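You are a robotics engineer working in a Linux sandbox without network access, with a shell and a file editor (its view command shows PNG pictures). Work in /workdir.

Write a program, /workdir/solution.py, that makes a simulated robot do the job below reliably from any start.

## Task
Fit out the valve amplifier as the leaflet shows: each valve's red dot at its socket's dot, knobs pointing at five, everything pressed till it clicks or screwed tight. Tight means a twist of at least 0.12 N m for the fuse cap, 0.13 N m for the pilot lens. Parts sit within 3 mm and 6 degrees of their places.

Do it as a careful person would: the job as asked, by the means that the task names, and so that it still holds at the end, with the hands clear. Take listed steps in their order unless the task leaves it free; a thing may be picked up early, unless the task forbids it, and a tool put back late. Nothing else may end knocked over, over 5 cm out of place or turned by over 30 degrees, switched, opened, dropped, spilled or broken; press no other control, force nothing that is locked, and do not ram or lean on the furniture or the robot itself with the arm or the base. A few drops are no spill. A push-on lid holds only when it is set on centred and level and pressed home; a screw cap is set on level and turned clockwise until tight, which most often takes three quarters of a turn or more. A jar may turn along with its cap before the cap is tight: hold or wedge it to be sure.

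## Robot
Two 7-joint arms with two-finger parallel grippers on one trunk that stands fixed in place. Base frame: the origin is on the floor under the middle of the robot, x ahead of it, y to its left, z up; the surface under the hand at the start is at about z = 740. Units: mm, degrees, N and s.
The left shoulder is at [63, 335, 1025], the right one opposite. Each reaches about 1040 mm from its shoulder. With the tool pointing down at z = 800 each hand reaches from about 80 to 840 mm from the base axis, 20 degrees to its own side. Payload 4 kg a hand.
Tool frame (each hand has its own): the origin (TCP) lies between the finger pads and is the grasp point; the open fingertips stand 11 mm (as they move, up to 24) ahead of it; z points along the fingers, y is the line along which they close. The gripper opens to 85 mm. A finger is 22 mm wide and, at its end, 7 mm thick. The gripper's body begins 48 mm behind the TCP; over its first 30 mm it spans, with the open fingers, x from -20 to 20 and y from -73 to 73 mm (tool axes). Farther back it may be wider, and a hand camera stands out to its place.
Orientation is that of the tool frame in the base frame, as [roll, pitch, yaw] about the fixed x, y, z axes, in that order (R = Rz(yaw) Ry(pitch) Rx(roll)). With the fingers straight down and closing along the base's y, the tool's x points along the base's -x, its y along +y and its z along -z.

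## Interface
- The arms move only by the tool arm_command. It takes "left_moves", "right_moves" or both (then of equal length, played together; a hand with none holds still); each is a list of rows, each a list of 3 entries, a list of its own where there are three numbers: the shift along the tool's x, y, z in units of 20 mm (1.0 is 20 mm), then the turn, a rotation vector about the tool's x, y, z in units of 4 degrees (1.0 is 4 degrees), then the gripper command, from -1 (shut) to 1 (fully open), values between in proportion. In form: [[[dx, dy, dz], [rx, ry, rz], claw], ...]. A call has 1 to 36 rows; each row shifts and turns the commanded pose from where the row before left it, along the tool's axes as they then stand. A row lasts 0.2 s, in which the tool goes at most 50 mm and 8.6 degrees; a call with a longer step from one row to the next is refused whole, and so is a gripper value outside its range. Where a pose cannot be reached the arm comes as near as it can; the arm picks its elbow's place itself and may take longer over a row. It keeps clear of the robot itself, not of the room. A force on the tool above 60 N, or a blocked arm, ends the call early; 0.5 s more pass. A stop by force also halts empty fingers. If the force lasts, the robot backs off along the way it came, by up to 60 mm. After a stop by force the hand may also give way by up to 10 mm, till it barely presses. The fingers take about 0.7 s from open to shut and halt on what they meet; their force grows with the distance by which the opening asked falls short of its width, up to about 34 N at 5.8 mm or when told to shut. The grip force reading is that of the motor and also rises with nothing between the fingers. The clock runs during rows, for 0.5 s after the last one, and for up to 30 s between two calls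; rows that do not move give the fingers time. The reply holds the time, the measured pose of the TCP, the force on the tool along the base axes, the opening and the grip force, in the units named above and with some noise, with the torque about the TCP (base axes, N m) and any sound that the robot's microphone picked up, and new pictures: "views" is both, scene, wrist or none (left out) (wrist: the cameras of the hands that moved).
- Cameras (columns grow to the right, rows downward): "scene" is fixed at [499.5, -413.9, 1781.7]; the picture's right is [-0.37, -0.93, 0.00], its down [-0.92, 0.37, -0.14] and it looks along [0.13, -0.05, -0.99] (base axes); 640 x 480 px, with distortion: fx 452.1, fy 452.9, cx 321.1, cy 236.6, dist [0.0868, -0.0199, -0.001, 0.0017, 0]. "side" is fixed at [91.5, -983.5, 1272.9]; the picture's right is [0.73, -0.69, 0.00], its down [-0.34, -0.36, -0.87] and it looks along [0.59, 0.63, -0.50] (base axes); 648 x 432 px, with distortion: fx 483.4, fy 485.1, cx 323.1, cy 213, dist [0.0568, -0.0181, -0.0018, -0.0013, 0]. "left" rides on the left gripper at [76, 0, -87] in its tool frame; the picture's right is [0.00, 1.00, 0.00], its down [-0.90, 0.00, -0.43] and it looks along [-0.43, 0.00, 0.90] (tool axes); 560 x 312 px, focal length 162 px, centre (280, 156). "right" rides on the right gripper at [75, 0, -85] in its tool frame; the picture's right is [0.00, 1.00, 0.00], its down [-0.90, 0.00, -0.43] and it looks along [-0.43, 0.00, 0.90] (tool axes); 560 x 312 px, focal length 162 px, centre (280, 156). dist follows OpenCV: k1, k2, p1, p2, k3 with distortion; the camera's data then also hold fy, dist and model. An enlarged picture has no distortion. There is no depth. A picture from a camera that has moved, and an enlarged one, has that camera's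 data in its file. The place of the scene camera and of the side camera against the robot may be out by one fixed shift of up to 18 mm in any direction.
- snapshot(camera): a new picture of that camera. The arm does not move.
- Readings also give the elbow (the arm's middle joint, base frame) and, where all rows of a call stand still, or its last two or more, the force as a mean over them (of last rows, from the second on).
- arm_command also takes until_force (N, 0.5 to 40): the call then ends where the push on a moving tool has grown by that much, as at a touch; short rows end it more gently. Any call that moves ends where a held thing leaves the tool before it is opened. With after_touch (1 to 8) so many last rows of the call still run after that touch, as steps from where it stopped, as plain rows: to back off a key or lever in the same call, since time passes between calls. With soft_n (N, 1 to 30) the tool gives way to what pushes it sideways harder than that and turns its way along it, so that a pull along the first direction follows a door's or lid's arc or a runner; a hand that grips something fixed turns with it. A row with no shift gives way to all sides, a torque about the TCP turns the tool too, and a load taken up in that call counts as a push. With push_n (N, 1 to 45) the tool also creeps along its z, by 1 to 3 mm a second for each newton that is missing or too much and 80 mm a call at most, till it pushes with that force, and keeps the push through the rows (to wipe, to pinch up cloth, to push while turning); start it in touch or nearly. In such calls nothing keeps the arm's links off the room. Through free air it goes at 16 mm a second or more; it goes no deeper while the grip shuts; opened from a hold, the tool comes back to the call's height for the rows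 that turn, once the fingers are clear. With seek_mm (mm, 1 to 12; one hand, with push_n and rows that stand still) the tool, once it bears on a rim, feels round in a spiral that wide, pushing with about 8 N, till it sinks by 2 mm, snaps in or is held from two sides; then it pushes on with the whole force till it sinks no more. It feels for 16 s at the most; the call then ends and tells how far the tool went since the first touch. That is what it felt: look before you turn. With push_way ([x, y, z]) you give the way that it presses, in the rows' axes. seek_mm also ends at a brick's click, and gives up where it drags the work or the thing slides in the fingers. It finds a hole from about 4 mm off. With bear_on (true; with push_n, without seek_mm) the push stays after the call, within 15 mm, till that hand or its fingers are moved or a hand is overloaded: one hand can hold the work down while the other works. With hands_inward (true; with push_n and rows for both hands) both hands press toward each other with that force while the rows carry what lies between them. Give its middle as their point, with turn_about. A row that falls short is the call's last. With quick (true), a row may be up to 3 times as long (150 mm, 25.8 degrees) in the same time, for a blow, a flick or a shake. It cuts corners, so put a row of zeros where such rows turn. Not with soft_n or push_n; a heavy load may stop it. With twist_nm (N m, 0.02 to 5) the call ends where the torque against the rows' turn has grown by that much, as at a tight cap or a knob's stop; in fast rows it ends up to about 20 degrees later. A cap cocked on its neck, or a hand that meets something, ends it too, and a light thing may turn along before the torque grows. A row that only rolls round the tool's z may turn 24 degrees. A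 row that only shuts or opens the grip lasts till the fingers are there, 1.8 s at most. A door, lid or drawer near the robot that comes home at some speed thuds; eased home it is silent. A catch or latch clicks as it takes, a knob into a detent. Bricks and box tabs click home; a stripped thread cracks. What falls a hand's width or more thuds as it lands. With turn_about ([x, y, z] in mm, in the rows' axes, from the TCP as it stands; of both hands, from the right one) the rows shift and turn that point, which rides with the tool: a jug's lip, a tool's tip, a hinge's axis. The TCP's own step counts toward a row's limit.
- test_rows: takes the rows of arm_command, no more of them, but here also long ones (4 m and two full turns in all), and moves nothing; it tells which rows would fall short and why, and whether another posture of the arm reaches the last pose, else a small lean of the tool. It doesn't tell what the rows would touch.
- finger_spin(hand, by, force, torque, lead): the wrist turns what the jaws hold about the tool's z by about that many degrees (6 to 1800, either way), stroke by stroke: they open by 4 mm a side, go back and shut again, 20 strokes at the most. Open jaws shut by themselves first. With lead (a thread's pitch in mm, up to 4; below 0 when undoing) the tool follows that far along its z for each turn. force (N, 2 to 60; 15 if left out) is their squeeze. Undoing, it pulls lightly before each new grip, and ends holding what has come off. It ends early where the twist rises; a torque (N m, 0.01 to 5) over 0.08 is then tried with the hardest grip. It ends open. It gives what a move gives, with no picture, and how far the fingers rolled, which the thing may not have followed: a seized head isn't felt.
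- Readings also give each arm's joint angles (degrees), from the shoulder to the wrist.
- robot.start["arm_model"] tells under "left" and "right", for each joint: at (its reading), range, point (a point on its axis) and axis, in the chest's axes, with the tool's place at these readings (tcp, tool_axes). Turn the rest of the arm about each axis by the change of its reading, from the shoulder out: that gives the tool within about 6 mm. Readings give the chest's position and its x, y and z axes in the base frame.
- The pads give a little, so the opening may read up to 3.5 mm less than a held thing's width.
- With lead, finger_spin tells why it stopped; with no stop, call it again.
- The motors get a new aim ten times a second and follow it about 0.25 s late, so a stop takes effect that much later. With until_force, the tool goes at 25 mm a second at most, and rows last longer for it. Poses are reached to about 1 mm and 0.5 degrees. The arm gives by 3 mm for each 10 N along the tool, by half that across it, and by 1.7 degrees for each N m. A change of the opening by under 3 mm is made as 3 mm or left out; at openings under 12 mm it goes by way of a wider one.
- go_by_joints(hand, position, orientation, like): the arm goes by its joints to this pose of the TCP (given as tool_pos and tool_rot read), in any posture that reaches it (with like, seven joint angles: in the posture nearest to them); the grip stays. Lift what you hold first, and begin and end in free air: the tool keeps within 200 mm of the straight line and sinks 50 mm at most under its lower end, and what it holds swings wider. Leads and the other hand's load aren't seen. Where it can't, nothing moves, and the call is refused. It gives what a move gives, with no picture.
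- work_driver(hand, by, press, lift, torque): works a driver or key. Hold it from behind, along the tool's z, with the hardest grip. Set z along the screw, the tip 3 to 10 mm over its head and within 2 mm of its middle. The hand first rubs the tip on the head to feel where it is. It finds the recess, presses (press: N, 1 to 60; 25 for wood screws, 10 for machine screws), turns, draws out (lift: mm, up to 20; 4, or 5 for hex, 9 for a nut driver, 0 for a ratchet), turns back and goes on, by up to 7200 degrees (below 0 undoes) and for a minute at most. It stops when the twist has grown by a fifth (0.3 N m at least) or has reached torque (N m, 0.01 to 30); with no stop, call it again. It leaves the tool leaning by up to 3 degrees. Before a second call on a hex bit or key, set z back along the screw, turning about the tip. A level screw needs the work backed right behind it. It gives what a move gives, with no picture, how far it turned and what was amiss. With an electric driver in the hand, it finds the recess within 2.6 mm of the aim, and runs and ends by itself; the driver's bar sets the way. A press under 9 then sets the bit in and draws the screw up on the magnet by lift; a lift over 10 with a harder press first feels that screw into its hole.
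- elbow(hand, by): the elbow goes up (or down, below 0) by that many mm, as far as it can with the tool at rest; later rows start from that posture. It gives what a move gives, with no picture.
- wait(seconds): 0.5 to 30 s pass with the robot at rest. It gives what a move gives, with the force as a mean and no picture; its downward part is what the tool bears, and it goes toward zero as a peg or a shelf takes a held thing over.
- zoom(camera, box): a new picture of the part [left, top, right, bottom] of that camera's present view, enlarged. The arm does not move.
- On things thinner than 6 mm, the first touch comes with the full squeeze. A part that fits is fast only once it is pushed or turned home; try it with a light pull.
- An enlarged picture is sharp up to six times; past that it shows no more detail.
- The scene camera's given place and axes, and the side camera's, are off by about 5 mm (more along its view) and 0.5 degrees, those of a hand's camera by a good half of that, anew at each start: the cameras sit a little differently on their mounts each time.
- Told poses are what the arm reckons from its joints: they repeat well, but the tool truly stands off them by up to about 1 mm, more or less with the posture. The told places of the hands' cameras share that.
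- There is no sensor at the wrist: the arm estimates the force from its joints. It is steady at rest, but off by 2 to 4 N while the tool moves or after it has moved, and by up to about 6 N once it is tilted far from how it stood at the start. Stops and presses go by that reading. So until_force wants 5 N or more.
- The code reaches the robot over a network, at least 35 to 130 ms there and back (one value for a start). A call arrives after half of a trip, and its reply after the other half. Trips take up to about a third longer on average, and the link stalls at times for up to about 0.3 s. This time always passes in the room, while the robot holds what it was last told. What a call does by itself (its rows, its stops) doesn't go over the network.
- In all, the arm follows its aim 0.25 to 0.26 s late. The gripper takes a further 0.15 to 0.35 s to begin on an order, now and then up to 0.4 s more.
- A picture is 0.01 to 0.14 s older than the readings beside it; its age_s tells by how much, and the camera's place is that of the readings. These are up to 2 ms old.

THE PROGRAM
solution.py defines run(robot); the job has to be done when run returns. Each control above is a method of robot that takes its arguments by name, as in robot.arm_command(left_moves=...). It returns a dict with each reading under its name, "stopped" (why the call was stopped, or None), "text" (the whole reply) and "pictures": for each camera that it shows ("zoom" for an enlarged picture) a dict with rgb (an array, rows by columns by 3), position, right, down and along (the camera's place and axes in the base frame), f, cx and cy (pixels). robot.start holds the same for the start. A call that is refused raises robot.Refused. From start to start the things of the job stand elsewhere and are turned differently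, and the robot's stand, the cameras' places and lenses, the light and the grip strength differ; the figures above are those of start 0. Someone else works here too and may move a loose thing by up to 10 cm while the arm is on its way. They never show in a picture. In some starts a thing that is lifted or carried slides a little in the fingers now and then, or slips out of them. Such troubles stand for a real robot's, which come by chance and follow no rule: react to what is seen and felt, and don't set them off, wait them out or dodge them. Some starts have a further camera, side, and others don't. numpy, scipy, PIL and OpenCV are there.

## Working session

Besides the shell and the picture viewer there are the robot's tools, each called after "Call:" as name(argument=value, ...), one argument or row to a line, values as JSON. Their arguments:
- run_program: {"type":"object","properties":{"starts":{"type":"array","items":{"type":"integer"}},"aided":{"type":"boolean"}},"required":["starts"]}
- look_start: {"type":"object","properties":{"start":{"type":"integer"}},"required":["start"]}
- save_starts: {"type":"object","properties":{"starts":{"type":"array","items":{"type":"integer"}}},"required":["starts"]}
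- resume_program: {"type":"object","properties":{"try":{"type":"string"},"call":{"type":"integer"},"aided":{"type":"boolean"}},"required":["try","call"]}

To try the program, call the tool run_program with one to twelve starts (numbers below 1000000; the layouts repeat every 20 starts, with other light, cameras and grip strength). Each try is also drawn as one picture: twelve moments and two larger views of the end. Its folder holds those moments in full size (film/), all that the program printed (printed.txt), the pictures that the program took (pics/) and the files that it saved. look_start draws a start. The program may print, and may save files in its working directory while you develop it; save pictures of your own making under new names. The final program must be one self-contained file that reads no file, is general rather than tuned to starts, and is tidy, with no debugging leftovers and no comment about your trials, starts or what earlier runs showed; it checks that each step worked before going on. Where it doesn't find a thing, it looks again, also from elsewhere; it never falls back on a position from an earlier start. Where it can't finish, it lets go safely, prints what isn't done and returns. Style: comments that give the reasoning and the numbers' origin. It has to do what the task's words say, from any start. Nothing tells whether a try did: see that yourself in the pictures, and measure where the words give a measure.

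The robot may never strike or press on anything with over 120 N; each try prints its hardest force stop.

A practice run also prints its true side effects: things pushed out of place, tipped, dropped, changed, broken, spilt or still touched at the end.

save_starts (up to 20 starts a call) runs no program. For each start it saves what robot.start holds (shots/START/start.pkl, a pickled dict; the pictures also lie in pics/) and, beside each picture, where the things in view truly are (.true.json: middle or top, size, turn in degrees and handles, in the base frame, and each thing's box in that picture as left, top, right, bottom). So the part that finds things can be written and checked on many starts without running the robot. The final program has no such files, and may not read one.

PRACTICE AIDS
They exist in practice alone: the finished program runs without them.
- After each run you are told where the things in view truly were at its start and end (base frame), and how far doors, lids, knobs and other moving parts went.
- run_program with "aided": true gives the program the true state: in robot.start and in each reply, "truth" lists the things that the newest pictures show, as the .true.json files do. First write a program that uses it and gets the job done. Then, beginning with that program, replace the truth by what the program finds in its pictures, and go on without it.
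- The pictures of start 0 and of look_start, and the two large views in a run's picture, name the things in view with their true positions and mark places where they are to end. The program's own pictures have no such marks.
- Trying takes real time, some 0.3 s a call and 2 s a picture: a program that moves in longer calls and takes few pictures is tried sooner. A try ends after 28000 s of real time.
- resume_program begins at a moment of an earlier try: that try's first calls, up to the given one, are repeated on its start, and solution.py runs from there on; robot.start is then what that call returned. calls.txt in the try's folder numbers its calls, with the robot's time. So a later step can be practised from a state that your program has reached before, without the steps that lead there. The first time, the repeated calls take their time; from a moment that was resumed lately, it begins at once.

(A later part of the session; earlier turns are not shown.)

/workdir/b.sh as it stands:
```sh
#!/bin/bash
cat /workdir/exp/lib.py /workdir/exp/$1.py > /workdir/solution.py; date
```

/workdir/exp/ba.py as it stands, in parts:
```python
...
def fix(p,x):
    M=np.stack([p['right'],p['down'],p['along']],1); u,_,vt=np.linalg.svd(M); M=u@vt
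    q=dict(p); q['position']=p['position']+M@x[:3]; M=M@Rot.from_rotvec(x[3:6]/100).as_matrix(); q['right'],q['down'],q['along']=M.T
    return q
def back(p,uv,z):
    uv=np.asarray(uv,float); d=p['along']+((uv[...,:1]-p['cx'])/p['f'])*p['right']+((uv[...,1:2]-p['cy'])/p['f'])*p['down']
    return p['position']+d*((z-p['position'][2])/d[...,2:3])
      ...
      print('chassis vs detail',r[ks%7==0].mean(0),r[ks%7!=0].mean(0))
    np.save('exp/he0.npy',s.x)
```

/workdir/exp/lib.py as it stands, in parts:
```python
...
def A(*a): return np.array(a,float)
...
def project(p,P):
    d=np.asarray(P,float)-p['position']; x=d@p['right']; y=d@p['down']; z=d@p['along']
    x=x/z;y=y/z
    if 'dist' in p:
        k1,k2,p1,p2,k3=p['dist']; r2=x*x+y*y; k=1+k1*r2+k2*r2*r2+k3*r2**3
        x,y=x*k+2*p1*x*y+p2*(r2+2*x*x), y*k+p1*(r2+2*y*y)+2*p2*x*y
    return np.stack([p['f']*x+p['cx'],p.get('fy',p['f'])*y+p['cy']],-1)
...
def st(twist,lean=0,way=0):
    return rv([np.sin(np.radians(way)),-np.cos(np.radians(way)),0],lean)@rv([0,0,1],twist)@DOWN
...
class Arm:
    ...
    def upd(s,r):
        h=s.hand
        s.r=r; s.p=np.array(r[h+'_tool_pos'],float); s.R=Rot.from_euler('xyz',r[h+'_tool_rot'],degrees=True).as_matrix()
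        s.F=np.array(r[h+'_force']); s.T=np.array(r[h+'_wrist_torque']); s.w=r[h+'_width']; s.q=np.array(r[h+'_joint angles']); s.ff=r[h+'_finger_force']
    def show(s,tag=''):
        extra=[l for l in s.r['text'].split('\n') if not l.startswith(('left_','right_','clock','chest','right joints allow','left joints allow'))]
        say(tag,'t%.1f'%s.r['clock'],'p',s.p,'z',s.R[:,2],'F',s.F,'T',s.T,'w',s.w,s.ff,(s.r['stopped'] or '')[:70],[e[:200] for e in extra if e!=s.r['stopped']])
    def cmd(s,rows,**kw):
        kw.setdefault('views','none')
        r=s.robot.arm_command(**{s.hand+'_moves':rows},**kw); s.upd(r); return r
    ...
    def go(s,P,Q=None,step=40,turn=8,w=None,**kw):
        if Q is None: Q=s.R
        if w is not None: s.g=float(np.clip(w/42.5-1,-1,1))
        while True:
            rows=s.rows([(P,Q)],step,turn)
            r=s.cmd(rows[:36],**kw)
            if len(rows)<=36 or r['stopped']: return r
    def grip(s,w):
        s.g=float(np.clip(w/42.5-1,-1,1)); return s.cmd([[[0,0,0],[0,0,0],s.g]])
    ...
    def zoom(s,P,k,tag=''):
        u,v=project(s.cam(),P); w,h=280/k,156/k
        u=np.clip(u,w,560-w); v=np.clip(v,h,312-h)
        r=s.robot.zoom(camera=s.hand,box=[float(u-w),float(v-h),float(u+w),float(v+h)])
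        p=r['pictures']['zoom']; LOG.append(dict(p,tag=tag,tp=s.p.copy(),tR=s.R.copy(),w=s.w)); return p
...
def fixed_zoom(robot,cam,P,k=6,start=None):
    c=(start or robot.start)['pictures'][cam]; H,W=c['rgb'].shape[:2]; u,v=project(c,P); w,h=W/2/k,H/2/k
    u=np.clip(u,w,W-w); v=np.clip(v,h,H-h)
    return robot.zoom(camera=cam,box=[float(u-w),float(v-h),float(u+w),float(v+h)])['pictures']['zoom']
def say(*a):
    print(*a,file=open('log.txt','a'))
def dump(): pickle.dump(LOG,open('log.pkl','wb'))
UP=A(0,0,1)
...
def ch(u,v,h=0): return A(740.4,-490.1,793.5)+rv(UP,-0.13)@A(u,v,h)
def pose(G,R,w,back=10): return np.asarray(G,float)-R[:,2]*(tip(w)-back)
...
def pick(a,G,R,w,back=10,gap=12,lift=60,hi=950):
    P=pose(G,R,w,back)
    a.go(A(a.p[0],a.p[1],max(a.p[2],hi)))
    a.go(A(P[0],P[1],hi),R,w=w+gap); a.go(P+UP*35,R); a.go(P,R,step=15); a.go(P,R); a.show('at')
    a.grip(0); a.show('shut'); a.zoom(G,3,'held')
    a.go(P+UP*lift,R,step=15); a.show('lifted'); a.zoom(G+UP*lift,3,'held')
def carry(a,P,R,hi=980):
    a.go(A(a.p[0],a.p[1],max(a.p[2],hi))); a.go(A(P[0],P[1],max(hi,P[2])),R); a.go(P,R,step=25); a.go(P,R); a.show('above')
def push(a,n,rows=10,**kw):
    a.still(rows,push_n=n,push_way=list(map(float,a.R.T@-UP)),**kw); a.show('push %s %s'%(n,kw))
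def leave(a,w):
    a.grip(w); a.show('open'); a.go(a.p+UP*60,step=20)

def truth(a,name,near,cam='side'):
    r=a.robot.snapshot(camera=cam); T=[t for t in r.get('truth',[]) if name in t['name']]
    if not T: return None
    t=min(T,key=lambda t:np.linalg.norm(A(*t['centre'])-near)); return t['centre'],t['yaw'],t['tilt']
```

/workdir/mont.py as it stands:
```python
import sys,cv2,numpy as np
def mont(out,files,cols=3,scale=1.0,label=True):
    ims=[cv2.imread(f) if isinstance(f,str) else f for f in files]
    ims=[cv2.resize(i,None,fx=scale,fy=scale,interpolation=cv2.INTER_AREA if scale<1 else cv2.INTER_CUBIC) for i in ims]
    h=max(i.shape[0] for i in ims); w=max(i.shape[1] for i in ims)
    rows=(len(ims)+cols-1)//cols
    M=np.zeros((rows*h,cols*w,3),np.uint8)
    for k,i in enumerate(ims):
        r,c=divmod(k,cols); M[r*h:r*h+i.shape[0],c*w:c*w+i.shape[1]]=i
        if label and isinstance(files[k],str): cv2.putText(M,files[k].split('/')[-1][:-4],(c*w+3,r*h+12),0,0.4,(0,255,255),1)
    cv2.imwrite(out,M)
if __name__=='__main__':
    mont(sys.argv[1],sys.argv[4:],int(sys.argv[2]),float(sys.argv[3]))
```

```bash
cd /workdir; R=$(ls -d runs/* | tail -1); cat $R/log.txt | cut -c1-200; python3 mont.py v/a.png 4 .7 $(ls $R/pics/*zoom*.png)
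```

```text
[[ 0.7  0.6  0.7  0.8  1.1  1.1  1.6  1.3  1.4  1.1]
 [ 0.6  0.4  0.6  0.5  0.  -0.2  0.7  0.6  0.4  0.4]
 [-0.3 -0.8 -1.  -1.  -1.2 -1.3 -0.8 -1.2 -1.2 -1.9]]
[[ 1.2  1.3  1.1  1.3  1.3  1.2  1.2  1.   1.   1.3]
 [ 0.5  0.2  0.6  0.4  0.4  0.5  0.3  0.3  0.1  0.2]
 [-1.7 -1.8 -1.8 -1.9 -1.9 -2.1 -2.4 -2.2 -2.1 -1.9]]
[[ 1.2  1.2  1.8  1.7  1.7  2.4  2.5  2.5  3.3  3.3]
 [ 0.2  0.2  0.1  0.2  0.2  0.2  0.2  0.3  0.3  0.2]
 [-2.1 -2.1 -1.7 -1.9 -1.9 -1.4 -1.4 -1.4 -1.1 -1.1]]
[[ 3.3  3.3  3.3  3.3  3.3  3.3]
 [ 0.2  0.2  0.2  0.2  0.2  0.2]
 [-1.1 -1.1 -1.1 -1.1 -1.1 -1.1]]
200 55.8 (array([ 586., -546.,  750.]), 45.0)
150 57.2 (array([ 586., -546.,  750.]), 45.0)
110 58.3 (array([ 586., -546.,  750.]), 45.0)
80 59.4 (array([ 586., -546.,  750.]), 45.0)
60 60.4 (array([ 586., -546.,  750.]), 45.0)
--- knob
at t67.2 p [ 586.6 -546.   777.9] z [ 0.  0. -1.] F [-0.6  1.9  0.9] T [-0.42 -0.01 -0.05] w 24.3 0.0  []
shut t68.4 p [ 586.2 -547.   778.2] z [ 0.  0. -1.] F [0.8 1.8 0.9] T [-0.45  0.19 -0.15] w 12.0 34.0  []
lifted t70.0 p [ 586.5 -545.   837.4] z [-0. -0. -1.] F [ 1.2  0.6 -1.5] T [-0.4   0.18 -0.07] w 12.0 33.7  []
above t78.4 p [ 675.2 -459.8  847.8] z [ 0. -0. -1.] F [-1.   1.1 -0.4] T [-0.39 -0.16 -0.14] w 12.0 33.9  []
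([676.0, -460.0, 820.0], -92.0, 1)
touch t81.3 p [ 676.1 -460.2  836.5] z [-0. -0. -1.] F [0.5 1.1 1.8] T [-0.31  0.08  0.06] w 12.0 34.2 stopped in row 9 (right hand): the force on the tool changed by as muc []
([677.0, -460.0, 809.0], -91.0, 1)
push 8 {'soft_n': 2} t83.2 p [ 676.3 -460.1  836.3] z [ 0. -0. -1.] F [-0.2  0.8  7.6] T [-0.26  0.11  0.02] w 12.0 33.3  []
([677.0, -460.0, 809.0], -91.0, 1)
push 12 {'soft_n': 2} t85.2 p [ 676.3 -460.1  836.2] z [ 0.01  0.   -1.  ] F [-0.1  1.1 10.6] T [-0.31  0.    0.07] w 12.0 34.0  []
([677.0, -460.0, 809.0], -91.0, 1)
push 16 {'soft_n': 2} t87.2 p [ 676.2 -459.9  835.3] z [ 0.01 -0.   -1.  ] F [-1.3  2.3 13.6] T [-0.37 -0.02  0.04] w 12.0 33.7  ['heard: snap']
([677.0, -460.0, 808.0], -91.0, 1)
push 22 {'soft_n': 2} t89.2 p [ 676.1 -459.7  835.3] z [ 0.01 -0.   -1.  ] F [-1.5  1.9 21. ] T [-0.35 -0.03  0.05] w 12.0 34.2  []
([677.0, -460.0, 808.0], -91.0, 0)
push 30 {'soft_n': 2} t91.2 p [ 675.9 -459.7  835.2] z [ 0.02 -0.01 -1.  ] F [-2.2  1.7 29.8] T [-0.37  0.    0.05] w 12.0 33.7  []
([677.0, -460.0, 808.0], -91.0, 0)
open t93.6 p [ 675.8 -459.6  835. ] z [ 0.02 -0.01 -1.  ] F [-0.4  2.1  1. ] T [-0.46 -0.06 -0.05] w 23.6 0.2  []
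200 100.0 (array([ 519., -527.,  750.]), 77.0)
150 101.2 (array([ 519., -527.,  750.]), 77.0)
110 102.3 (array([ 519., -527.,  750.]), 77.0)
80 103.3 (array([ 519., -527.,  750.]), 77.0)
60 104.3 (array([ 519., -527.,  750.]), 77.0)
--- knob
at t111.8 p [ 520.1 -527.8  777.3] z [-0.01  0.   -1.  ] F [ 0.2  1.4 -0.3] T [-0.32 -0.22  0.09] w 23.6 0.0  []
shut t113.2 p [ 520.3 -528.   778.5] z [-0.01 -0.   -1.  ] F [-0.1  1.3  1.9] T [-0.31 -0.17 -0.02] w 12.0 33.9  []
lifted t114.8 p [ 518.2 -526.7  836.5] z [-0.    0.01 -1.  ] F [ 0.9  1.1 -1.5] T [-0.36  0.2   0.03] w 12.0 34.2  []
above t123.9 p [ 675.4 -525.2  848.7] z [ 0.  0. -1.] F [0.6 1.  0.4] T [-0.34  0.09 -0.07] w 12.0 33.9  []
([678.0, -525.0, 820.0], -90.0, 7)
touch t126.6 p [ 675.1 -525.   838.8] z [ 0.  0. -1.] F [ 0.8  2.  -0.3] T [-0.48  0.05  0.21] w 12.0 34.0 stopped in row 9 (right hand): the force on the tool changed by as muc []
([678.0, -525.0, 810.0], -90.0, 7)
pushw t128.6 p [ 674.9 -524.9  838.3] z [ 0.01  0.   -1.  ] F [-1.8  2.6  8.4] T [-0.46  0.1   0.15] w 12.0 33.4  []
([678.0, -525.0, 810.0], -90.0, 6)
pushw t130.6 p [ 674.3 -525.   838. ] z [ 0.01  0.   -1.  ] F [-2.2  1.9 12.6] T [-0.39  0.03  0.19] w 12.0 33.7  []
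([678.0, -525.0, 809.0], -90.0, 6)
pushw t132.5 p [ 673.3 -524.9  835.8] z [ 0.02 -0.   -1.  ] F [-1.7  1.7 16.7] T [-0.33  0.13  0.13] w 12.0 33.9  ['heard: snap']
([677.0, -525.0, 808.0], -90.0, 1)
pushw t134.5 p [ 673.  -524.8  835.7] z [ 0.02 -0.   -1.  ] F [-2.7  2.2 24.4] T [-0.31  0.23  0.14] w 12.0 33.5  []
([677.0, -525.0, 808.0], -90.0, 0)
pushw t136.5 p [ 672.6 -524.8  835. ] z [ 0.03 -0.01 -1.  ] F [-2.   2.7 31.1] T [-0.42  0.33  0.08] w 12.0 33.8  []
([677.0, -525.0, 808.0], -90.0, 0)
open t138.9 p [ 672.7 -524.8  834.9] z [ 0.02 -0.   -1.  ] F [ 0.7  2.  -0.1] T [-0.39  0.17  0.08] w 23.6 0.0  []
```

View /workdir/v/a.png

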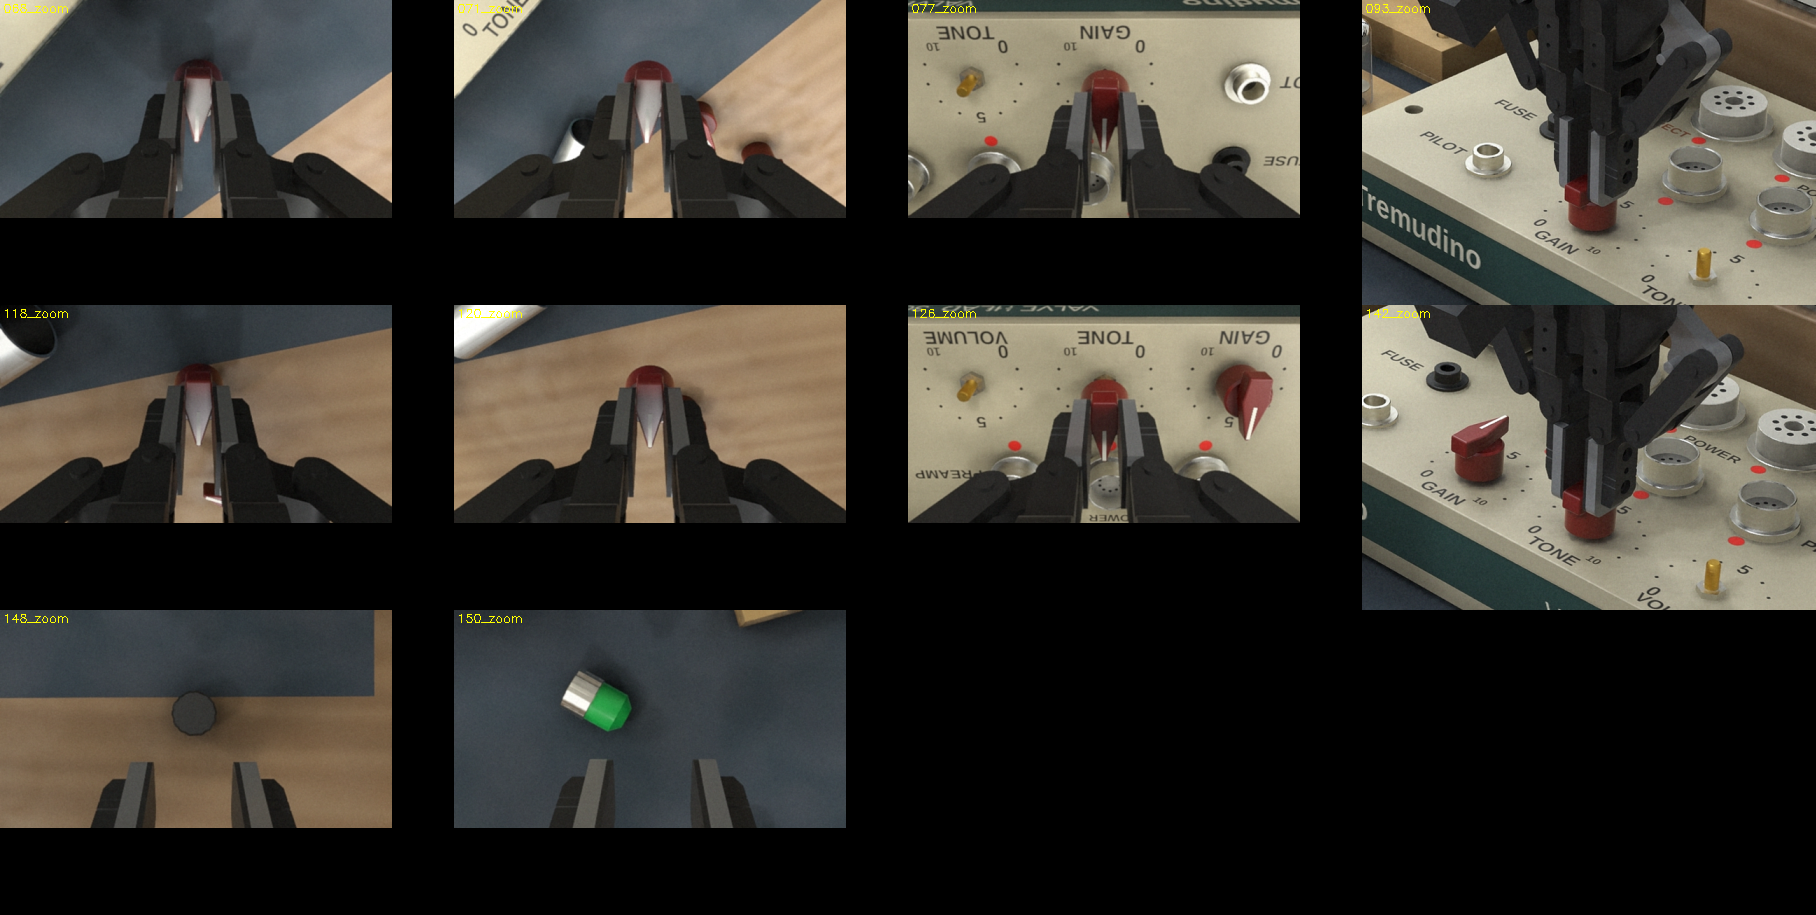

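```bash
cd /workdir
cat > exp/m1.py <<'E'
from ba import *
L=pickle.load(open('runs/009_start0/log.pkl','rb')); x0=np.load('exp/he0.npy')
def ortho(p,c,r,z,s):
    xs=np.arange(c[0]+r,c[0]-r,-s); ys=np.arange(c[1]+r,c[1]-r,-s)
    X,Y=np.meshgrid(xs,ys,indexing='ij')
    uv=(project(p,np.stack([X,Y,np.full_like(X,z,dtype=float)],-1))-.5).astype(np.float32)
    M=cv2.remap(p['rgb'],uv[...,0],uv[...,1],cv2.INTER_CUBIC)[:,:,::-1].copy()
    for k in range(-r,r+1,5):
        q=int((r-k)/s); cv2.putText(M,str(c[0]+k),(0,q+4),0,.35,(0,255,255)); cv2.line(M,(25,q),(35,q),(255,255,255)); cv2.putText(M,str(c[1]+k),(q-15,10),0,.35,(0,255,255)); cv2.line(M,(q,12),(q,22),(255,255,255))
    return M
cv2.imwrite('v/a.png',np.hstack([ortho(fix(L[-2],x0),(520,-745),25,760,.1),ortho(fix(L[-1],x0),(595,-680),25,749,.1)]))
E
python3 exp/m1.py
```

```text
(no output)
```

View /workdir/v/a.png

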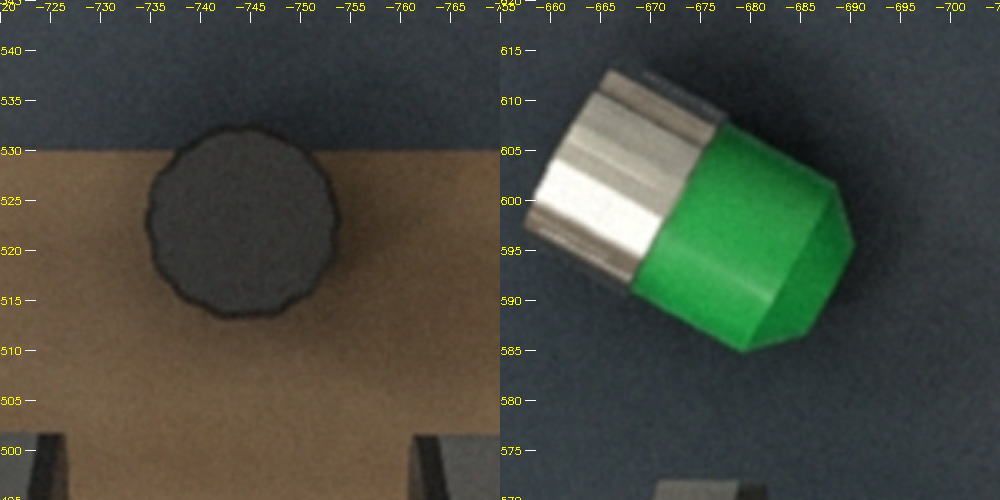

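```bash
cd /workdir
cat >> exp/lib.py <<'E'
def az(v): return np.degrees(np.arctan2(v[1],v[0]))
def hd(a): return A(np.cos(np.radians(a)),np.sin(np.radians(a)),0)
def upright(a,c,ang,L,w,hG,back,phi,spot,way,z0=740):
    ax=hd(ang); G=A(*c)+ax*(hG-L/2); R0=st(ang+180,phi,ang+180); R1=st(way+180,90-phi,way)
    pick(a,G,R0,w,back=back,gap=14,hi=920); say('q',a.q)
    P=pose(A(*spot,z0+hG),R1,w,back)
    carry(a,P+UP*12,R1,hi=900); say('q',a.q,a.r['right_elbow']); a.zoom(A(*spot,z0+hG/2),3,'above'); a.robot.snapshot(camera='side')
    a.go(a.p-UP*20,R1,step=1.5,until_force=5); a.show('touch'); say(a.p-P)
    fixed_zoom(a.robot,'side',A(*spot,z0+30),4)
    a.grip(w+20); a.go(a.p-a.R[:,2]*25+UP*5); a.go(a.p+UP*110); fixed_zoom(a.robot,'side',A(*spot,z0+30),4)
E
cat > exp/e7.py <<'E'
def run(robot):
    a=Arm(robot); a.go(A(550,-400,1030),st(170))
    upright(a,(598.2,-675.2,749.5),-119,29,19,17,4,20,(500,-830),-50)
    a.go(A(500,-600,950),st(170))
    upright(a,(488,-140,756),52+180,100,31,62,9,10,(560,-660),-30); say(truth(a,'power',A(560,-660,790)))
    a.go(A(500,-400,950),st(170))
    upright(a,(522,-233,750),163-90+180+20,56,21,36,5,20,(400,-650),-70); say(truth(a,'preamp',A(400,-650,770)))
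    dump()
E
python3 - <<'E'
import json
for t in json.load(open('/workdir/shots/0/pics/000_scene.true.json'))['things']:
    if t['tilt']: print(t)
E
python3 - <<'E'
import sys; sys.path.insert(0,'/workdir/exp')
from ba import *
L=pickle.load(open('/workdir/runs/004_start0/log.pkl','rb')); x0=np.load('/workdir/exp/he0.npy')
for k,pts,z in [(15,[(368-0,48),(282,318)],754),(16,[(192,135),(452,228)],750),(17,[(222,295),(425,45)],756)]:
    P=back(fix(L[k],x0),np.array(pts)/1.15,z); print(P, az(P[1]-P[0]))
E
```

```text
{'name': 'power valve', 'centre': [488.0, -140.0, 756.0], 'size': [33.0, 33.0, 100.0], 'yaw': 52.0, 'tilt': 92, 'foot_top_z': [733.0, 779.0], 'box': [187, 328, 216, 375]}
{'name': 'shield can', 'centre': [535.0, -373.0, 754.0], 'size': [29.0, 29.0, 56.0], 'yaw': -19.0, 'tilt': 90, 'foot_top_z': [740.0, 769.0], 'box': [288, 278, 302, 303]}
{'name': 'shield can', 'centre': [504.0, -288.0, 754.0], 'size': [29.0, 29.0, 56.0], 'yaw': 133.0, 'tilt': 90, 'foot_top_z': [740.0, 769.0], 'box': [253, 303, 275, 333]}
{'name': 'preamp valve', 'centre': [522.0, -233.0, 750.0], 'size': [21.0, 21.0, 56.0], 'yaw': 163.0, 'tilt': 91, 'foot_top_z': [736.0, 764.0], 'box': [225, 314, 251, 325]}
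{'name': 'shield can', 'centre': [559.0, -447.0, 754.0], 'size': [29.0, 29.0, 56.0], 'yaw': 109.0, 'tilt': 90, 'foot_top_z': [740.0, 769.0], 'box': [308, 255, 336, 281]}
[[ 508.07 -363.99  754.  ]
 [ 564.48 -381.69  754.  ]] -17.422762169199306
[[ 513.38 -259.63  750.  ]
 [ 532.91 -206.33  750.  ]] 69.87723770248165
[[ 525.19 -171.93  756.  ]
 [ 447.41 -109.47  756.  ]] 141.2383111353116
```

```bash
cd /workdir; sed -i 's/52+180,100/141.2,100/; s/163-90+180+20/70/' exp/e7.py; ./b.sh e7
```

```text
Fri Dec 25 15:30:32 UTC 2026
```

Call:
run_program(
  starts=[0],
  aided=true,
)

```text
start 0: the program ran to its end; ended at 101 s after 68 calls; force stops 0; side effects: none; picture: runs/010_start0/film.png
truly, at the start (base frame, mm): glass fuse middle [659.0, -757.0, 760.0], turned -74.0 degrees; pilot bulb middle [451.0, -705.0, 752.0], turned -8.0 degrees; guard rail middle [805.0, -179.0, 814.0], turned 0.0 degrees; guard rail middle [853.0, -179.0, 814.0], turned 0.0 degrees; rectifier valve middle [717.0, -192.0, 791.0], turned -65.0 degrees; power valve middle [657.0, -192.0, 798.0], turned -130.0 degrees; power valve middle [488.0, -140.0, 756.0], turned 52.0 degrees; preamp valve middle [717.0, -248.0, 782.0], turned -120.0 degrees; shield can middle [535.0, -373.0, 754.0], turned -19.0 degrees; preamp valve middle [657.0, -248.0, 782.0], turned -45.0 degrees; shield can middle [504.0, -288.0, 754.0], turned 133.0 degrees; preamp valve middle [522.0, -233.0, 750.0], turned 163.0 degrees; shield can middle [559.0, -447.0, 754.0], turned 109.0 degrees; pointer knob middle [519.0, -527.0, 750.0], turned 77.0 degrees; pointer knob middle [586.0, -546.0, 750.0], turned 45.0 degrees; pointer knob middle [466.0, -533.0, 750.0], turned -35.0 degrees
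truly, at the end (base frame, mm): glass fuse middle [659.0, -757.0, 760.0], turned -74.0 degrees; pilot bulb middle [451.0, -705.0, 752.0], turned -8.0 degrees; guard rail middle [805.0, -179.0, 814.0], turned 0.0 degrees; guard rail middle [853.0, -179.0, 814.0], turned 0.0 degrees; rectifier valve middle [717.0, -192.0, 791.0], turned -65.0 degrees; power valve middle [657.0, -192.0, 798.0], turned -130.0 degrees; power valve middle [559.0, -659.0, 790.0], turned 174.0 degrees; preamp valve middle [717.0, -248.0, 782.0], turned -120.0 degrees; shield can middle [535.0, -373.0, 754.0], turned -19.0 degrees; preamp valve middle [657.0, -248.0, 782.0], turned -45.0 degrees; shield can middle [504.0, -288.0, 754.0], turned 133.0 degrees; preamp valve middle [522.0, -233.0, 750.0], turned 164.0 degrees; shield can middle [559.0, -447.0, 754.0], turned 109.0 degrees; pointer knob middle [519.0, -527.0, 750.0], turned 77.0 degrees; pointer knob middle [586.0, -546.0, 750.0], turned 45.0 degrees; pointer knob middle [466.0, -533.0, 750.0], turned -35.0 degrees
```

```bash
cd /workdir; R=$(ls -d runs/* | tail -1); cat $R/log.txt | cut -c1-300; python3 mont.py v/a.png 6 .5 $(ls $R/pics/*zoom*.png $R/pics/*side.png | grep -v 000_ | sort)
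```

```text
at t14.7 p [ 593.1 -683.4  768.4] z [ 0.17  0.3  -0.94] F [0.1 0.5 0.4] T [-0.54 -0.13  0.12] w 32.9 0.0  []
shut t15.9 p [ 592.7 -684.3  768.6] z [ 0.17  0.3  -0.94] F [0.9 1.2 0.7] T [-0.63  0.08  0.07] w 20.7 34.2  []
lifted t18.6 p [ 593.5 -683.1  827.5] z [ 0.17  0.3  -0.94] F [ 1.9  0.9 -0.4] T [-0.33  0.11  0.17] w 20.7 33.6  []
q [-37.9  60.2  13.5  52.2 -32.   76.8 -64.1]
above t25.6 p [ 487.5 -815.4  776.3] z [ 0.6  -0.72 -0.34] F [0.3 0.3 1.5] T [-0.51  0.09  0.12] w 20.7 33.8  []
q [-51.   66.3  -4.4 119.   -2.3 -75.3   4.3] [297.9, -633.0, 1194.1]
touch t29.0 p [ 487.8 -815.9  764.7] z [ 0.6  -0.73 -0.33] F [0.2 0.5 3.4] T [-0.41  0.12  0.07] w 20.7 33.7 stopped in row 12 (right hand): the force on the tool changed by as mu []
[ 0.19 -0.66  0.69]
at t45.3 p [ 477.3 -130.5  769.8] z [ 0.14 -0.11 -0.98] F [-0.4  1.6  0.8] T [-0.4   0.04 -0.01] w 44.8 0.1  []
shut t47.2 p [ 477.5 -130.6  770.2] z [ 0.13 -0.11 -0.99] F [-1.1  1.3  0.6] T [-0.45 -0.05 -0.12] w 31.5 34.0  []
lifted t49.7 p [ 476.1 -131.1  829.4] z [ 0.13 -0.11 -0.99] F [ 0.6  1.2 -1.3] T [-0.4   0.01  0.14] w 31.5 34.2  []
q [ 21.2  35.3 -15.1 104.9  28.   41.   86.5]
above t63.0 p [ 547.9 -652.5  816.6] z [ 0.85 -0.49 -0.18] F [0.5 0.9 1.9] T [-0.66 -0.13  0.13] w 31.5 33.4  []
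q [-62.7  78.5 -30.3 130.1  16.8 -94.1  36.5] [243.0, -699.0, 1111.9]
touch t66.5 p [ 547.2 -652.6  803.9] z [ 0.85 -0.49 -0.17] F [2.1 0.3 2.7] T [-0.56  0.02 -0.05] w 31.5 34.1 stopped in row 13 (right hand): the force on the tool changed by as mu []
[-0.2   0.13 -0.66]
([559.0, -659.0, 790.0], 174.0, 0)
at t81.7 p [ 525.2 -221.4  779.4] z [-0.11 -0.32 -0.94] F [-0.4  1.9  1.6] T [-0.29 -0.13  0.15] w 34.8 0.1  ['right hand out of reach, approached as far as the arm can: row 1 (row 1: joint 6, 7 at its end (1 is at the shoulder); short by 11.0 mm and 1.0 degrees)']
shut t83.1 p [ 525.3 -220.6  786. ] z [-0.11 -0.32 -0.94] F [-1.2 -0.3 10.8] T [-0.25  0.18 -0.01] w 0.0 24.0  []
lifted t84.2 p [ 524.4 -220.   800.6] z [-0.12 -0.32 -0.94] F [-0.1  1.4 -0.1] T [-0.37  0.08  0.11] w 0.0 26.1 stopped in row 3 (right hand): the held thing left the tool; the comma ['right hand out of reach, approached as far as the arm can: row 2 (row 2: joint 6, 7 at its end (1 is at the shoulde
q [ -10.3   88.7  -98.1   83.5  -91.6 -118.2  175.3]
above t92.5 p [ 393.7 -632.8  795. ] z [ 0.32 -0.88 -0.34] F [1.1 0.6 1.7] T [-0.19  0.07 -0.09] w 0.0 27.0  []
q [ -27.8   74.5  -24.3  140.1  -55.9 -108.1  -11.7] [415.0, -523.9, 1140.1]
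touch t96.2 p [ 394.3 -632.7  775.9] z [ 0.32 -0.88 -0.34] F [1.5 0.3 1.1] T [-0.6   0.04  0.17] w 0.0 26.8  []
[ 0.54  0.14 -6.75]
([522.0, -233.0, 750.0], 164.0, 91)
```

View /workdir/v/a.png

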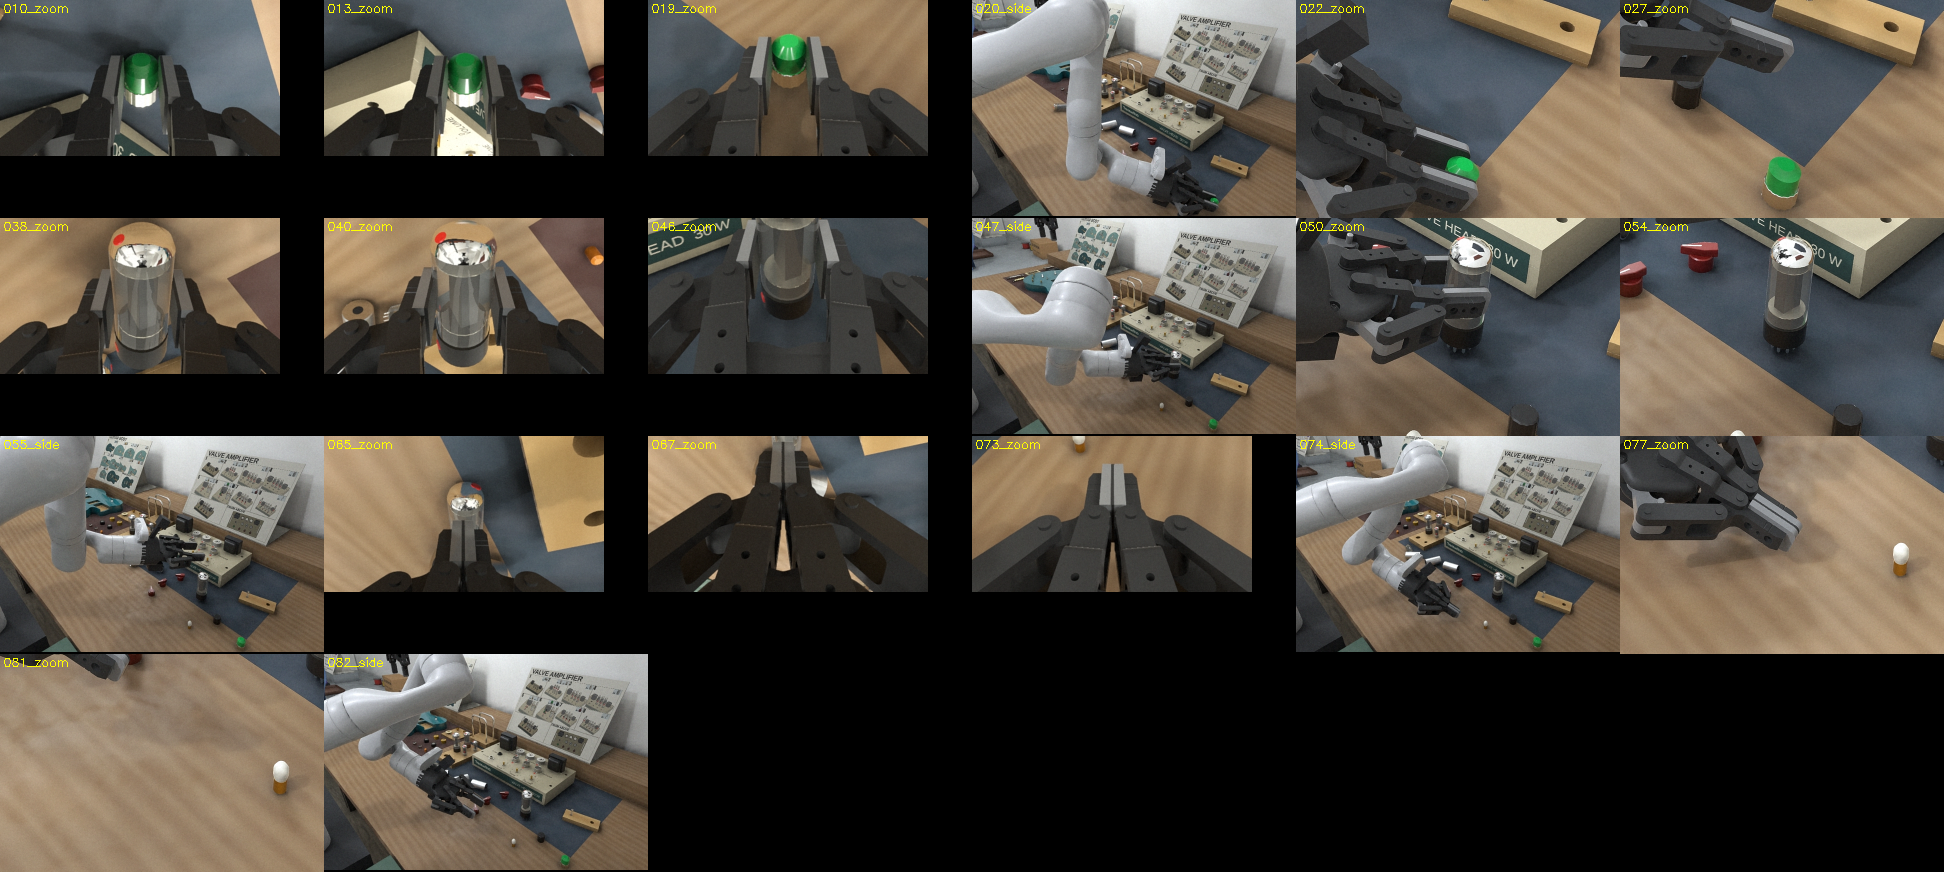

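```bash
cd /workdir
cat > exp/e8.py <<'E'
def ins(a,name,top,L,w,dn,back,R0,R1,S,ns,depth,**kw):
    say('---',name)
    pick(a,A(*top)-UP*dn,R0,w,back=back,gap=12)
    G=S+UP*(L-dn); carry(a,pose(G+UP*3,R1,w,back),R1); a.zoom(S+UP*10,3,'above')
    a.go(a.p-UP*depth,R1,step=2,until_force=6); a.show('touch')
    for n in ns: push(a,n,6,soft_n=2,**kw); say(truth(a,name,G))
def run(robot):
    a=Arm(robot); a.go(A(550,-400,1030),st(170))
    ins(a,'bulb',(451,-705,765),25,10,6,5,st(100),st(100),ch(-62,100,8.5),(),20); leave(a,20)
    ins(a,'fuse',(659,-757,776),32,6,4,3,st(150,15,-30),st(180,15,0),ch(-12,100,8),(),35); leave(a,16)
    a.go(ch(-12,100,55),st(180),w=0); a.grip(0); a.go(a.p-UP*20,step=1.5,until_force=5); a.show('on fuse')
    for n in (8,14): push(a,n,6,soft_n=2); say(truth(a,'glass',a.p))
    a.go(a.p+UP*40)
    ins(a,'cap',(522.8,-744.2,760),20,19,6,6,st(300),st(330),ch(-12,100,20.5),(5,),25)
    for k in range(28):
        a.cmd([[[0,0,0],[0,0,1.5],a.g]]*2+[[[0,0,0],[0,0,0],a.g]]*2,push_n=5,soft_n=2); a.show('turn %d'%(12*k+12))
        if k%7==0: say(truth(a,'cap',a.p))
    fixed_zoom(robot,'side',a.p); leave(a,30); fixed_zoom(robot,'side',ch(-12,100,20))
    a.go(A(600,-600,950),st(170))
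    upright(a,(598.2,-675.2,749.5),-119,29,19,17,4,20,(520,-810),-100)
    a.go(A(550,-700,950),st(170)); say(a.q)
    ins(a,'lens',(520,-810,769),29,19,11,7,st(180),st(180),ch(-62,100,25),(5,),25)
    for k in range(3):
        r=robot.finger_spin(hand='right',by=720,force=15,torque=0.2,lead=1); a.upd(r); a.show('spin'); say(a.q); fixed_zoom(robot,'side',ch(-62,100,20))
    a.g=1; a.go(a.p+UP*60,w=35); fixed_zoom(robot,'side',ch(-62,100,20))
    dump()
E
./b.sh e8
```

```text
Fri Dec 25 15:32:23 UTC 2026
```

Call:
run_program(
  starts=[0],
  aided=true,
)

```text
start 0: the program ran to its end; ended at 283 s after 145 calls; force stops 0; side effects: none; picture: runs/011_start0/film.png
truly, at the start (base frame, mm): glass fuse middle [659.0, -757.0, 760.0], turned -74.0 degrees; pilot bulb middle [451.0, -705.0, 752.0], turned -8.0 degrees; guard rail middle [805.0, -179.0, 814.0], turned 0.0 degrees; guard rail middle [853.0, -179.0, 814.0], turned 0.0 degrees; rectifier valve middle [717.0, -192.0, 791.0], turned -65.0 degrees; power valve middle [657.0, -192.0, 798.0], turned -130.0 degrees; power valve middle [488.0, -140.0, 756.0], turned 52.0 degrees; preamp valve middle [717.0, -248.0, 782.0], turned -120.0 degrees; shield can middle [535.0, -373.0, 754.0], turned -19.0 degrees; preamp valve middle [657.0, -248.0, 782.0], turned -45.0 degrees; shield can middle [504.0, -288.0, 754.0], turned 133.0 degrees; preamp valve middle [522.0, -233.0, 750.0], turned 163.0 degrees; shield can middle [559.0, -447.0, 754.0], turned 109.0 degrees; pointer knob middle [519.0, -527.0, 750.0], turned 77.0 degrees; pointer knob middle [586.0, -546.0, 750.0], turned 45.0 degrees; pointer knob middle [466.0, -533.0, 750.0], turned -35.0 degrees
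truly, at the end (base frame, mm): guard rail middle [805.0, -179.0, 814.0], turned 0.0 degrees; guard rail middle [853.0, -179.0, 814.0], turned 0.0 degrees; rectifier valve middle [717.0, -192.0, 791.0], turned -65.0 degrees; power valve middle [657.0, -192.0, 798.0], turned -130.0 degrees; power valve middle [488.0, -140.0, 756.0], turned 52.0 degrees; preamp valve middle [717.0, -248.0, 782.0], turned -120.0 degrees; shield can middle [535.0, -373.0, 754.0], turned -19.0 degrees; preamp valve middle [657.0, -248.0, 782.0], turned -45.0 degrees; shield can middle [504.0, -288.0, 754.0], turned 133.0 degrees; preamp valve middle [522.0, -233.0, 750.0], turned 163.0 degrees; shield can middle [559.0, -447.0, 754.0], turned 109.0 degrees; pointer knob middle [519.0, -527.0, 750.0], turned 77.0 degrees; pointer knob middle [586.0, -546.0, 750.0], turned 45.0 degrees; pointer knob middle [466.0, -533.0, 750.0], turned -35.0 degrees; fuse cap middle [728.0, -390.0, 808.0], turned 128.0 degrees; pilot lens middle [678.0, -390.0, 811.0], turned 1.0 degrees
```

```bash
cd /workdir; R=$(ls -d runs/* | tail -1); grep -v -E '^(at|shut|lifted|above|open)' $R/log.txt | sed 's/z \[[^]]*\] //' | cut -c1-400; python3 mont.py v/a.png 5 .55 $(ls $R/pics/*zoom*.png | tail -15)
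```

```text
--- bulb
touch t26.1 p [ 678.  -390.   832.2] F [0.8 2.2 0.7] T [-0.28  0.09  0.06] w 10.4 33.5 stopped in row 9 (right hand): the force on the tool changed by as muc []
--- fuse
touch t50.9 p [ 723.  -390.2  830.4] F [0.2 0.6 1.4] T [-0.44 -0.05  0.02] w 6.1 32.5 stopped in row 15 (right hand): the force on the tool changed by as mu []
on fuse t58.7 p [ 729.1 -390.   837.6] F [0.  0.1 1. ] T [-0.15  0.04  0.14] w 0.0 23.8 stopped in row 13 (right hand): the force on the tool changed by as mu []
push 8 {'soft_n': 2} t60.6 p [ 729.1 -390.1  837.3] F [-1.1  1.   7.2] T [-0.23  0.06  0.1 ] w 0.0 24.1  []
([729.0, -390.0, 798.0], -44.0, 1)
push 14 {'soft_n': 2} t62.6 p [ 729.1 -389.8  837.2] F [-2.8  0.6 14.2] T [-0.18  0.11  0.13] w 0.0 23.8  []
([729.0, -390.0, 798.0], -44.0, 1)
--- cap
touch t97.5 p [ 727.8 -390.7  834. ] F [-0.8  1.2  1.1] T [-0.51 -0.15  0.04] w 19.6 33.9 stopped in row 11 (right hand): the force on the tool changed by as mu []
push 5 {'soft_n': 2} t99.4 p [ 728.7 -390.3  830. ] F [1.8 1.7 0.9] T [-0.42  0.08 -0.02] w 19.6 33.8  []
None
turn 12 t100.9 p [ 728.6 -390.2  830. ] F [-0.6  2.5  4.9] T [-0.45 -0.02  0.18] w 19.6 34.5  []
None
turn 24 t102.5 p [ 728.5 -390.3  829.9] F [-0.7  2.6  4.4] T [-0.39 -0.01  0.03] w 19.6 33.3  []
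turn 36 t103.9 p [ 728.4 -390.4  829.9] F [-1.1  1.9  5.5] T [-0.29 -0.17  0.13] w 19.6 33.8  []
turn 48 t105.4 p [ 728.5 -390.5  829.9] F [-1.4  2.8  4.8] T [-0.46 -0.14  0.12] w 19.6 34.4  []
turn 60 t106.8 p [ 728.4 -390.5  829.8] F [-1.5  2.4  5.2] T [-0.12 -0.05  0.14] w 19.6 34.0  []
turn 72 t108.2 p [ 728.3 -390.5  829.8] F [-1.7  2.1  6. ] T [-0.22 -0.1   0.02] w 19.6 33.5  []
turn 84 t109.6 p [ 728.2 -390.5  829.8] F [-1.6  3.   4.5] T [-0.29 -0.15  0.01] w 19.6 33.8  []
turn 96 t111.1 p [ 728.  -390.3  829.9] F [-0.4  2.6  4.5] T [-0.31  0.11  0.01] w 19.6 33.5  []
None
turn 108 t112.7 p [ 727.9 -390.3  829.9] F [0.1 1.2 4.6] T [-0.27  0.08  0.05] w 19.6 34.2  []
turn 120 t114.1 p [ 727.9 -390.1  829.8] F [-0.6  2.2  4.3] T [-0.35 -0.01  0.08] w 19.6 33.3  []
turn 132 t115.6 p [ 728.1 -390.1  829.7] F [-1.1  2.9  4.9] T [-0.4  -0.04  0.16] w 19.6 34.0  []
turn 144 t117.0 p [ 727.9 -389.9  829.6] F [2.  1.7 5.4] T [-0.28  0.24  0.12] w 19.6 33.5  []
turn 156 t118.5 p [ 727.9 -389.8  829.5] F [0.  3.1 5.5] T [-0.44  0.13  0.07] w 19.6 34.3  []
turn 168 t119.9 p [ 727.8 -389.8  829.4] F [-1.1  2.3  5. ] T [-0.35  0.01  0.08] w 19.6 34.2  []
turn 180 t121.3 p [ 727.6 -389.8  829.4] F [0.4 1.4 4.7] T [-0.34 -0.13 -0.12] w 19.2 33.8  []
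None
turn 192 t122.9 p [ 727.6 -389.7  829.2] F [0.7 1.8 5.1] T [-0.22 -0.04 -0.05] w 19.2 34.5  []
turn 204 t124.3 p [ 727.8 -389.8  829.2] F [1.1 3.1 3.7] T [-0.27 -0.11 -0.04] w 19.2 33.1  []
turn 216 t125.8 p [ 727.9 -389.8  829.2] F [1.5 2.9 4.2] T [-0.22 -0.06  0.06] w 19.2 33.8  []
turn 228 t127.2 p [ 728.  -389.8  829.1] F [1.  2.1 4.9] T [-0.34  0.02  0.04] w 19.2 33.3  []
turn 240 t128.6 p [ 728.  -389.7  829.1] F [1.1 3.3 5.1] T [-0.46 -0.2  -0.03] w 19.2 34.1  []
turn 252 t130.0 p [ 728.1 -389.7  829. ] F [2.  3.  4.8] T [-0.58 -0.04 -0.05] w 19.2 34.0  []
turn 264 t131.5 p [ 728.1 -389.7  829. ] F [0.1 3.1 4.7] T [-0.51 -0.23 -0.06] w 19.2 33.1  []
None
turn 276 t133.1 p [ 728.1 -389.7  828.9] F [0.2 2.2 5.6] T [-0.47 -0.2   0.01] w 19.2 34.0  []
turn 288 t134.5 p [ 728.2 -389.8  828.8] F [0.5 2.  3.8] T [-0.58 -0.21  0.02] w 19.2 33.6  []
turn 300 t135.9 p [ 728.2 -389.9  828.7] F [0.7 2.4 4.6] T [-0.69 -0.03 -0.02] w 19.2 33.7  []
turn 312 t137.3 p [ 728.5 -390.   828.6] F [0.8 1.7 4.4] T [-0.72 -0.1  -0.06] w 19.2 33.4  []
turn 324 t138.8 p [ 728.4 -390.3  828.7] F [0.6 1.8 4.7] T [-0.52 -0.24 -0.01] w 19.2 34.1  []
turn 336 t140.2 p [ 728.5 -390.3  828.7] F [1.1 2.5 5.1] T [-0.52 -0.06 -0.01] w 19.2 33.8  []
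q [-32.2  61.8  29.1  51.7 -44.7  81.8 -59.1]
q [ 15.5  94.7  72.6  82.9 -11.8  30.  -91.3] [465.9, -228.0, 983.9]
touch t169.5 p [ 522.6 -790.7  764.1] F [2.6 0.1 1.8] T [-0.39  0.08  0.03] w 20.7 33.8 stopped in row 12 (right hand): the force on the tool changed by as mu []
[-0.75  0.32  0.09]
[-31.2  46.4  13.9  54.4  -9.9  80.1  32.7]
--- lens
touch t197.0 p [ 679.2 -389.9  838.7] F [0.4 1.9 0.4] T [-0.56 -0.03  0.08] w 18.4 33.8 stopped in row 13 (right hand): the force on the tool changed by as mu []
push 5 {'soft_n': 2} t198.9 p [ 679.3 -389.9  838.7] F [-1.1  2.   4.5] T [-0.55  0.05  0.08] w 18.4 34.0  []
None
spin t247.7 p [ 677.4 -389.9  832.3] F [0.6 0.7 0.7] T [-0.47 -0.11  0.03] w 28.3 0.1  ['fingers rolled: 720.0', 'strokes: 5']
[  11.6   57.1   40.1   63.6  -35.1   70.5 -154.4]
spin t270.4 p [ 678.1 -390.5  832.1] F [ 0.1  1.9 -0.5] T [-0.67  0.03  0.07] w 28.9 0.1 the twist at the wrist rose to the torque asked for ['fingers rolled: 73.0', 'strokes: 3', 'stopped: the twist at the wrist rose to the torque asked for']
[  2.   53.7  17.7  62.7 -15.9  65.8 -63.9]
spin t281.8 p [ 678.1 -390.5  832.1] F [ 0.4  0.9 -0.7] T [-0.39  0.01  0.05] w 28.9 0.1 the twist at the wrist rose to the torque asked for ['fingers rolled: 2.0', 'strokes: 2', 'stopped: the twist at the wrist rose to the torque asked for']
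[  2.3  53.8  18.3  62.5 -16.4  66.1 -66.4]
```

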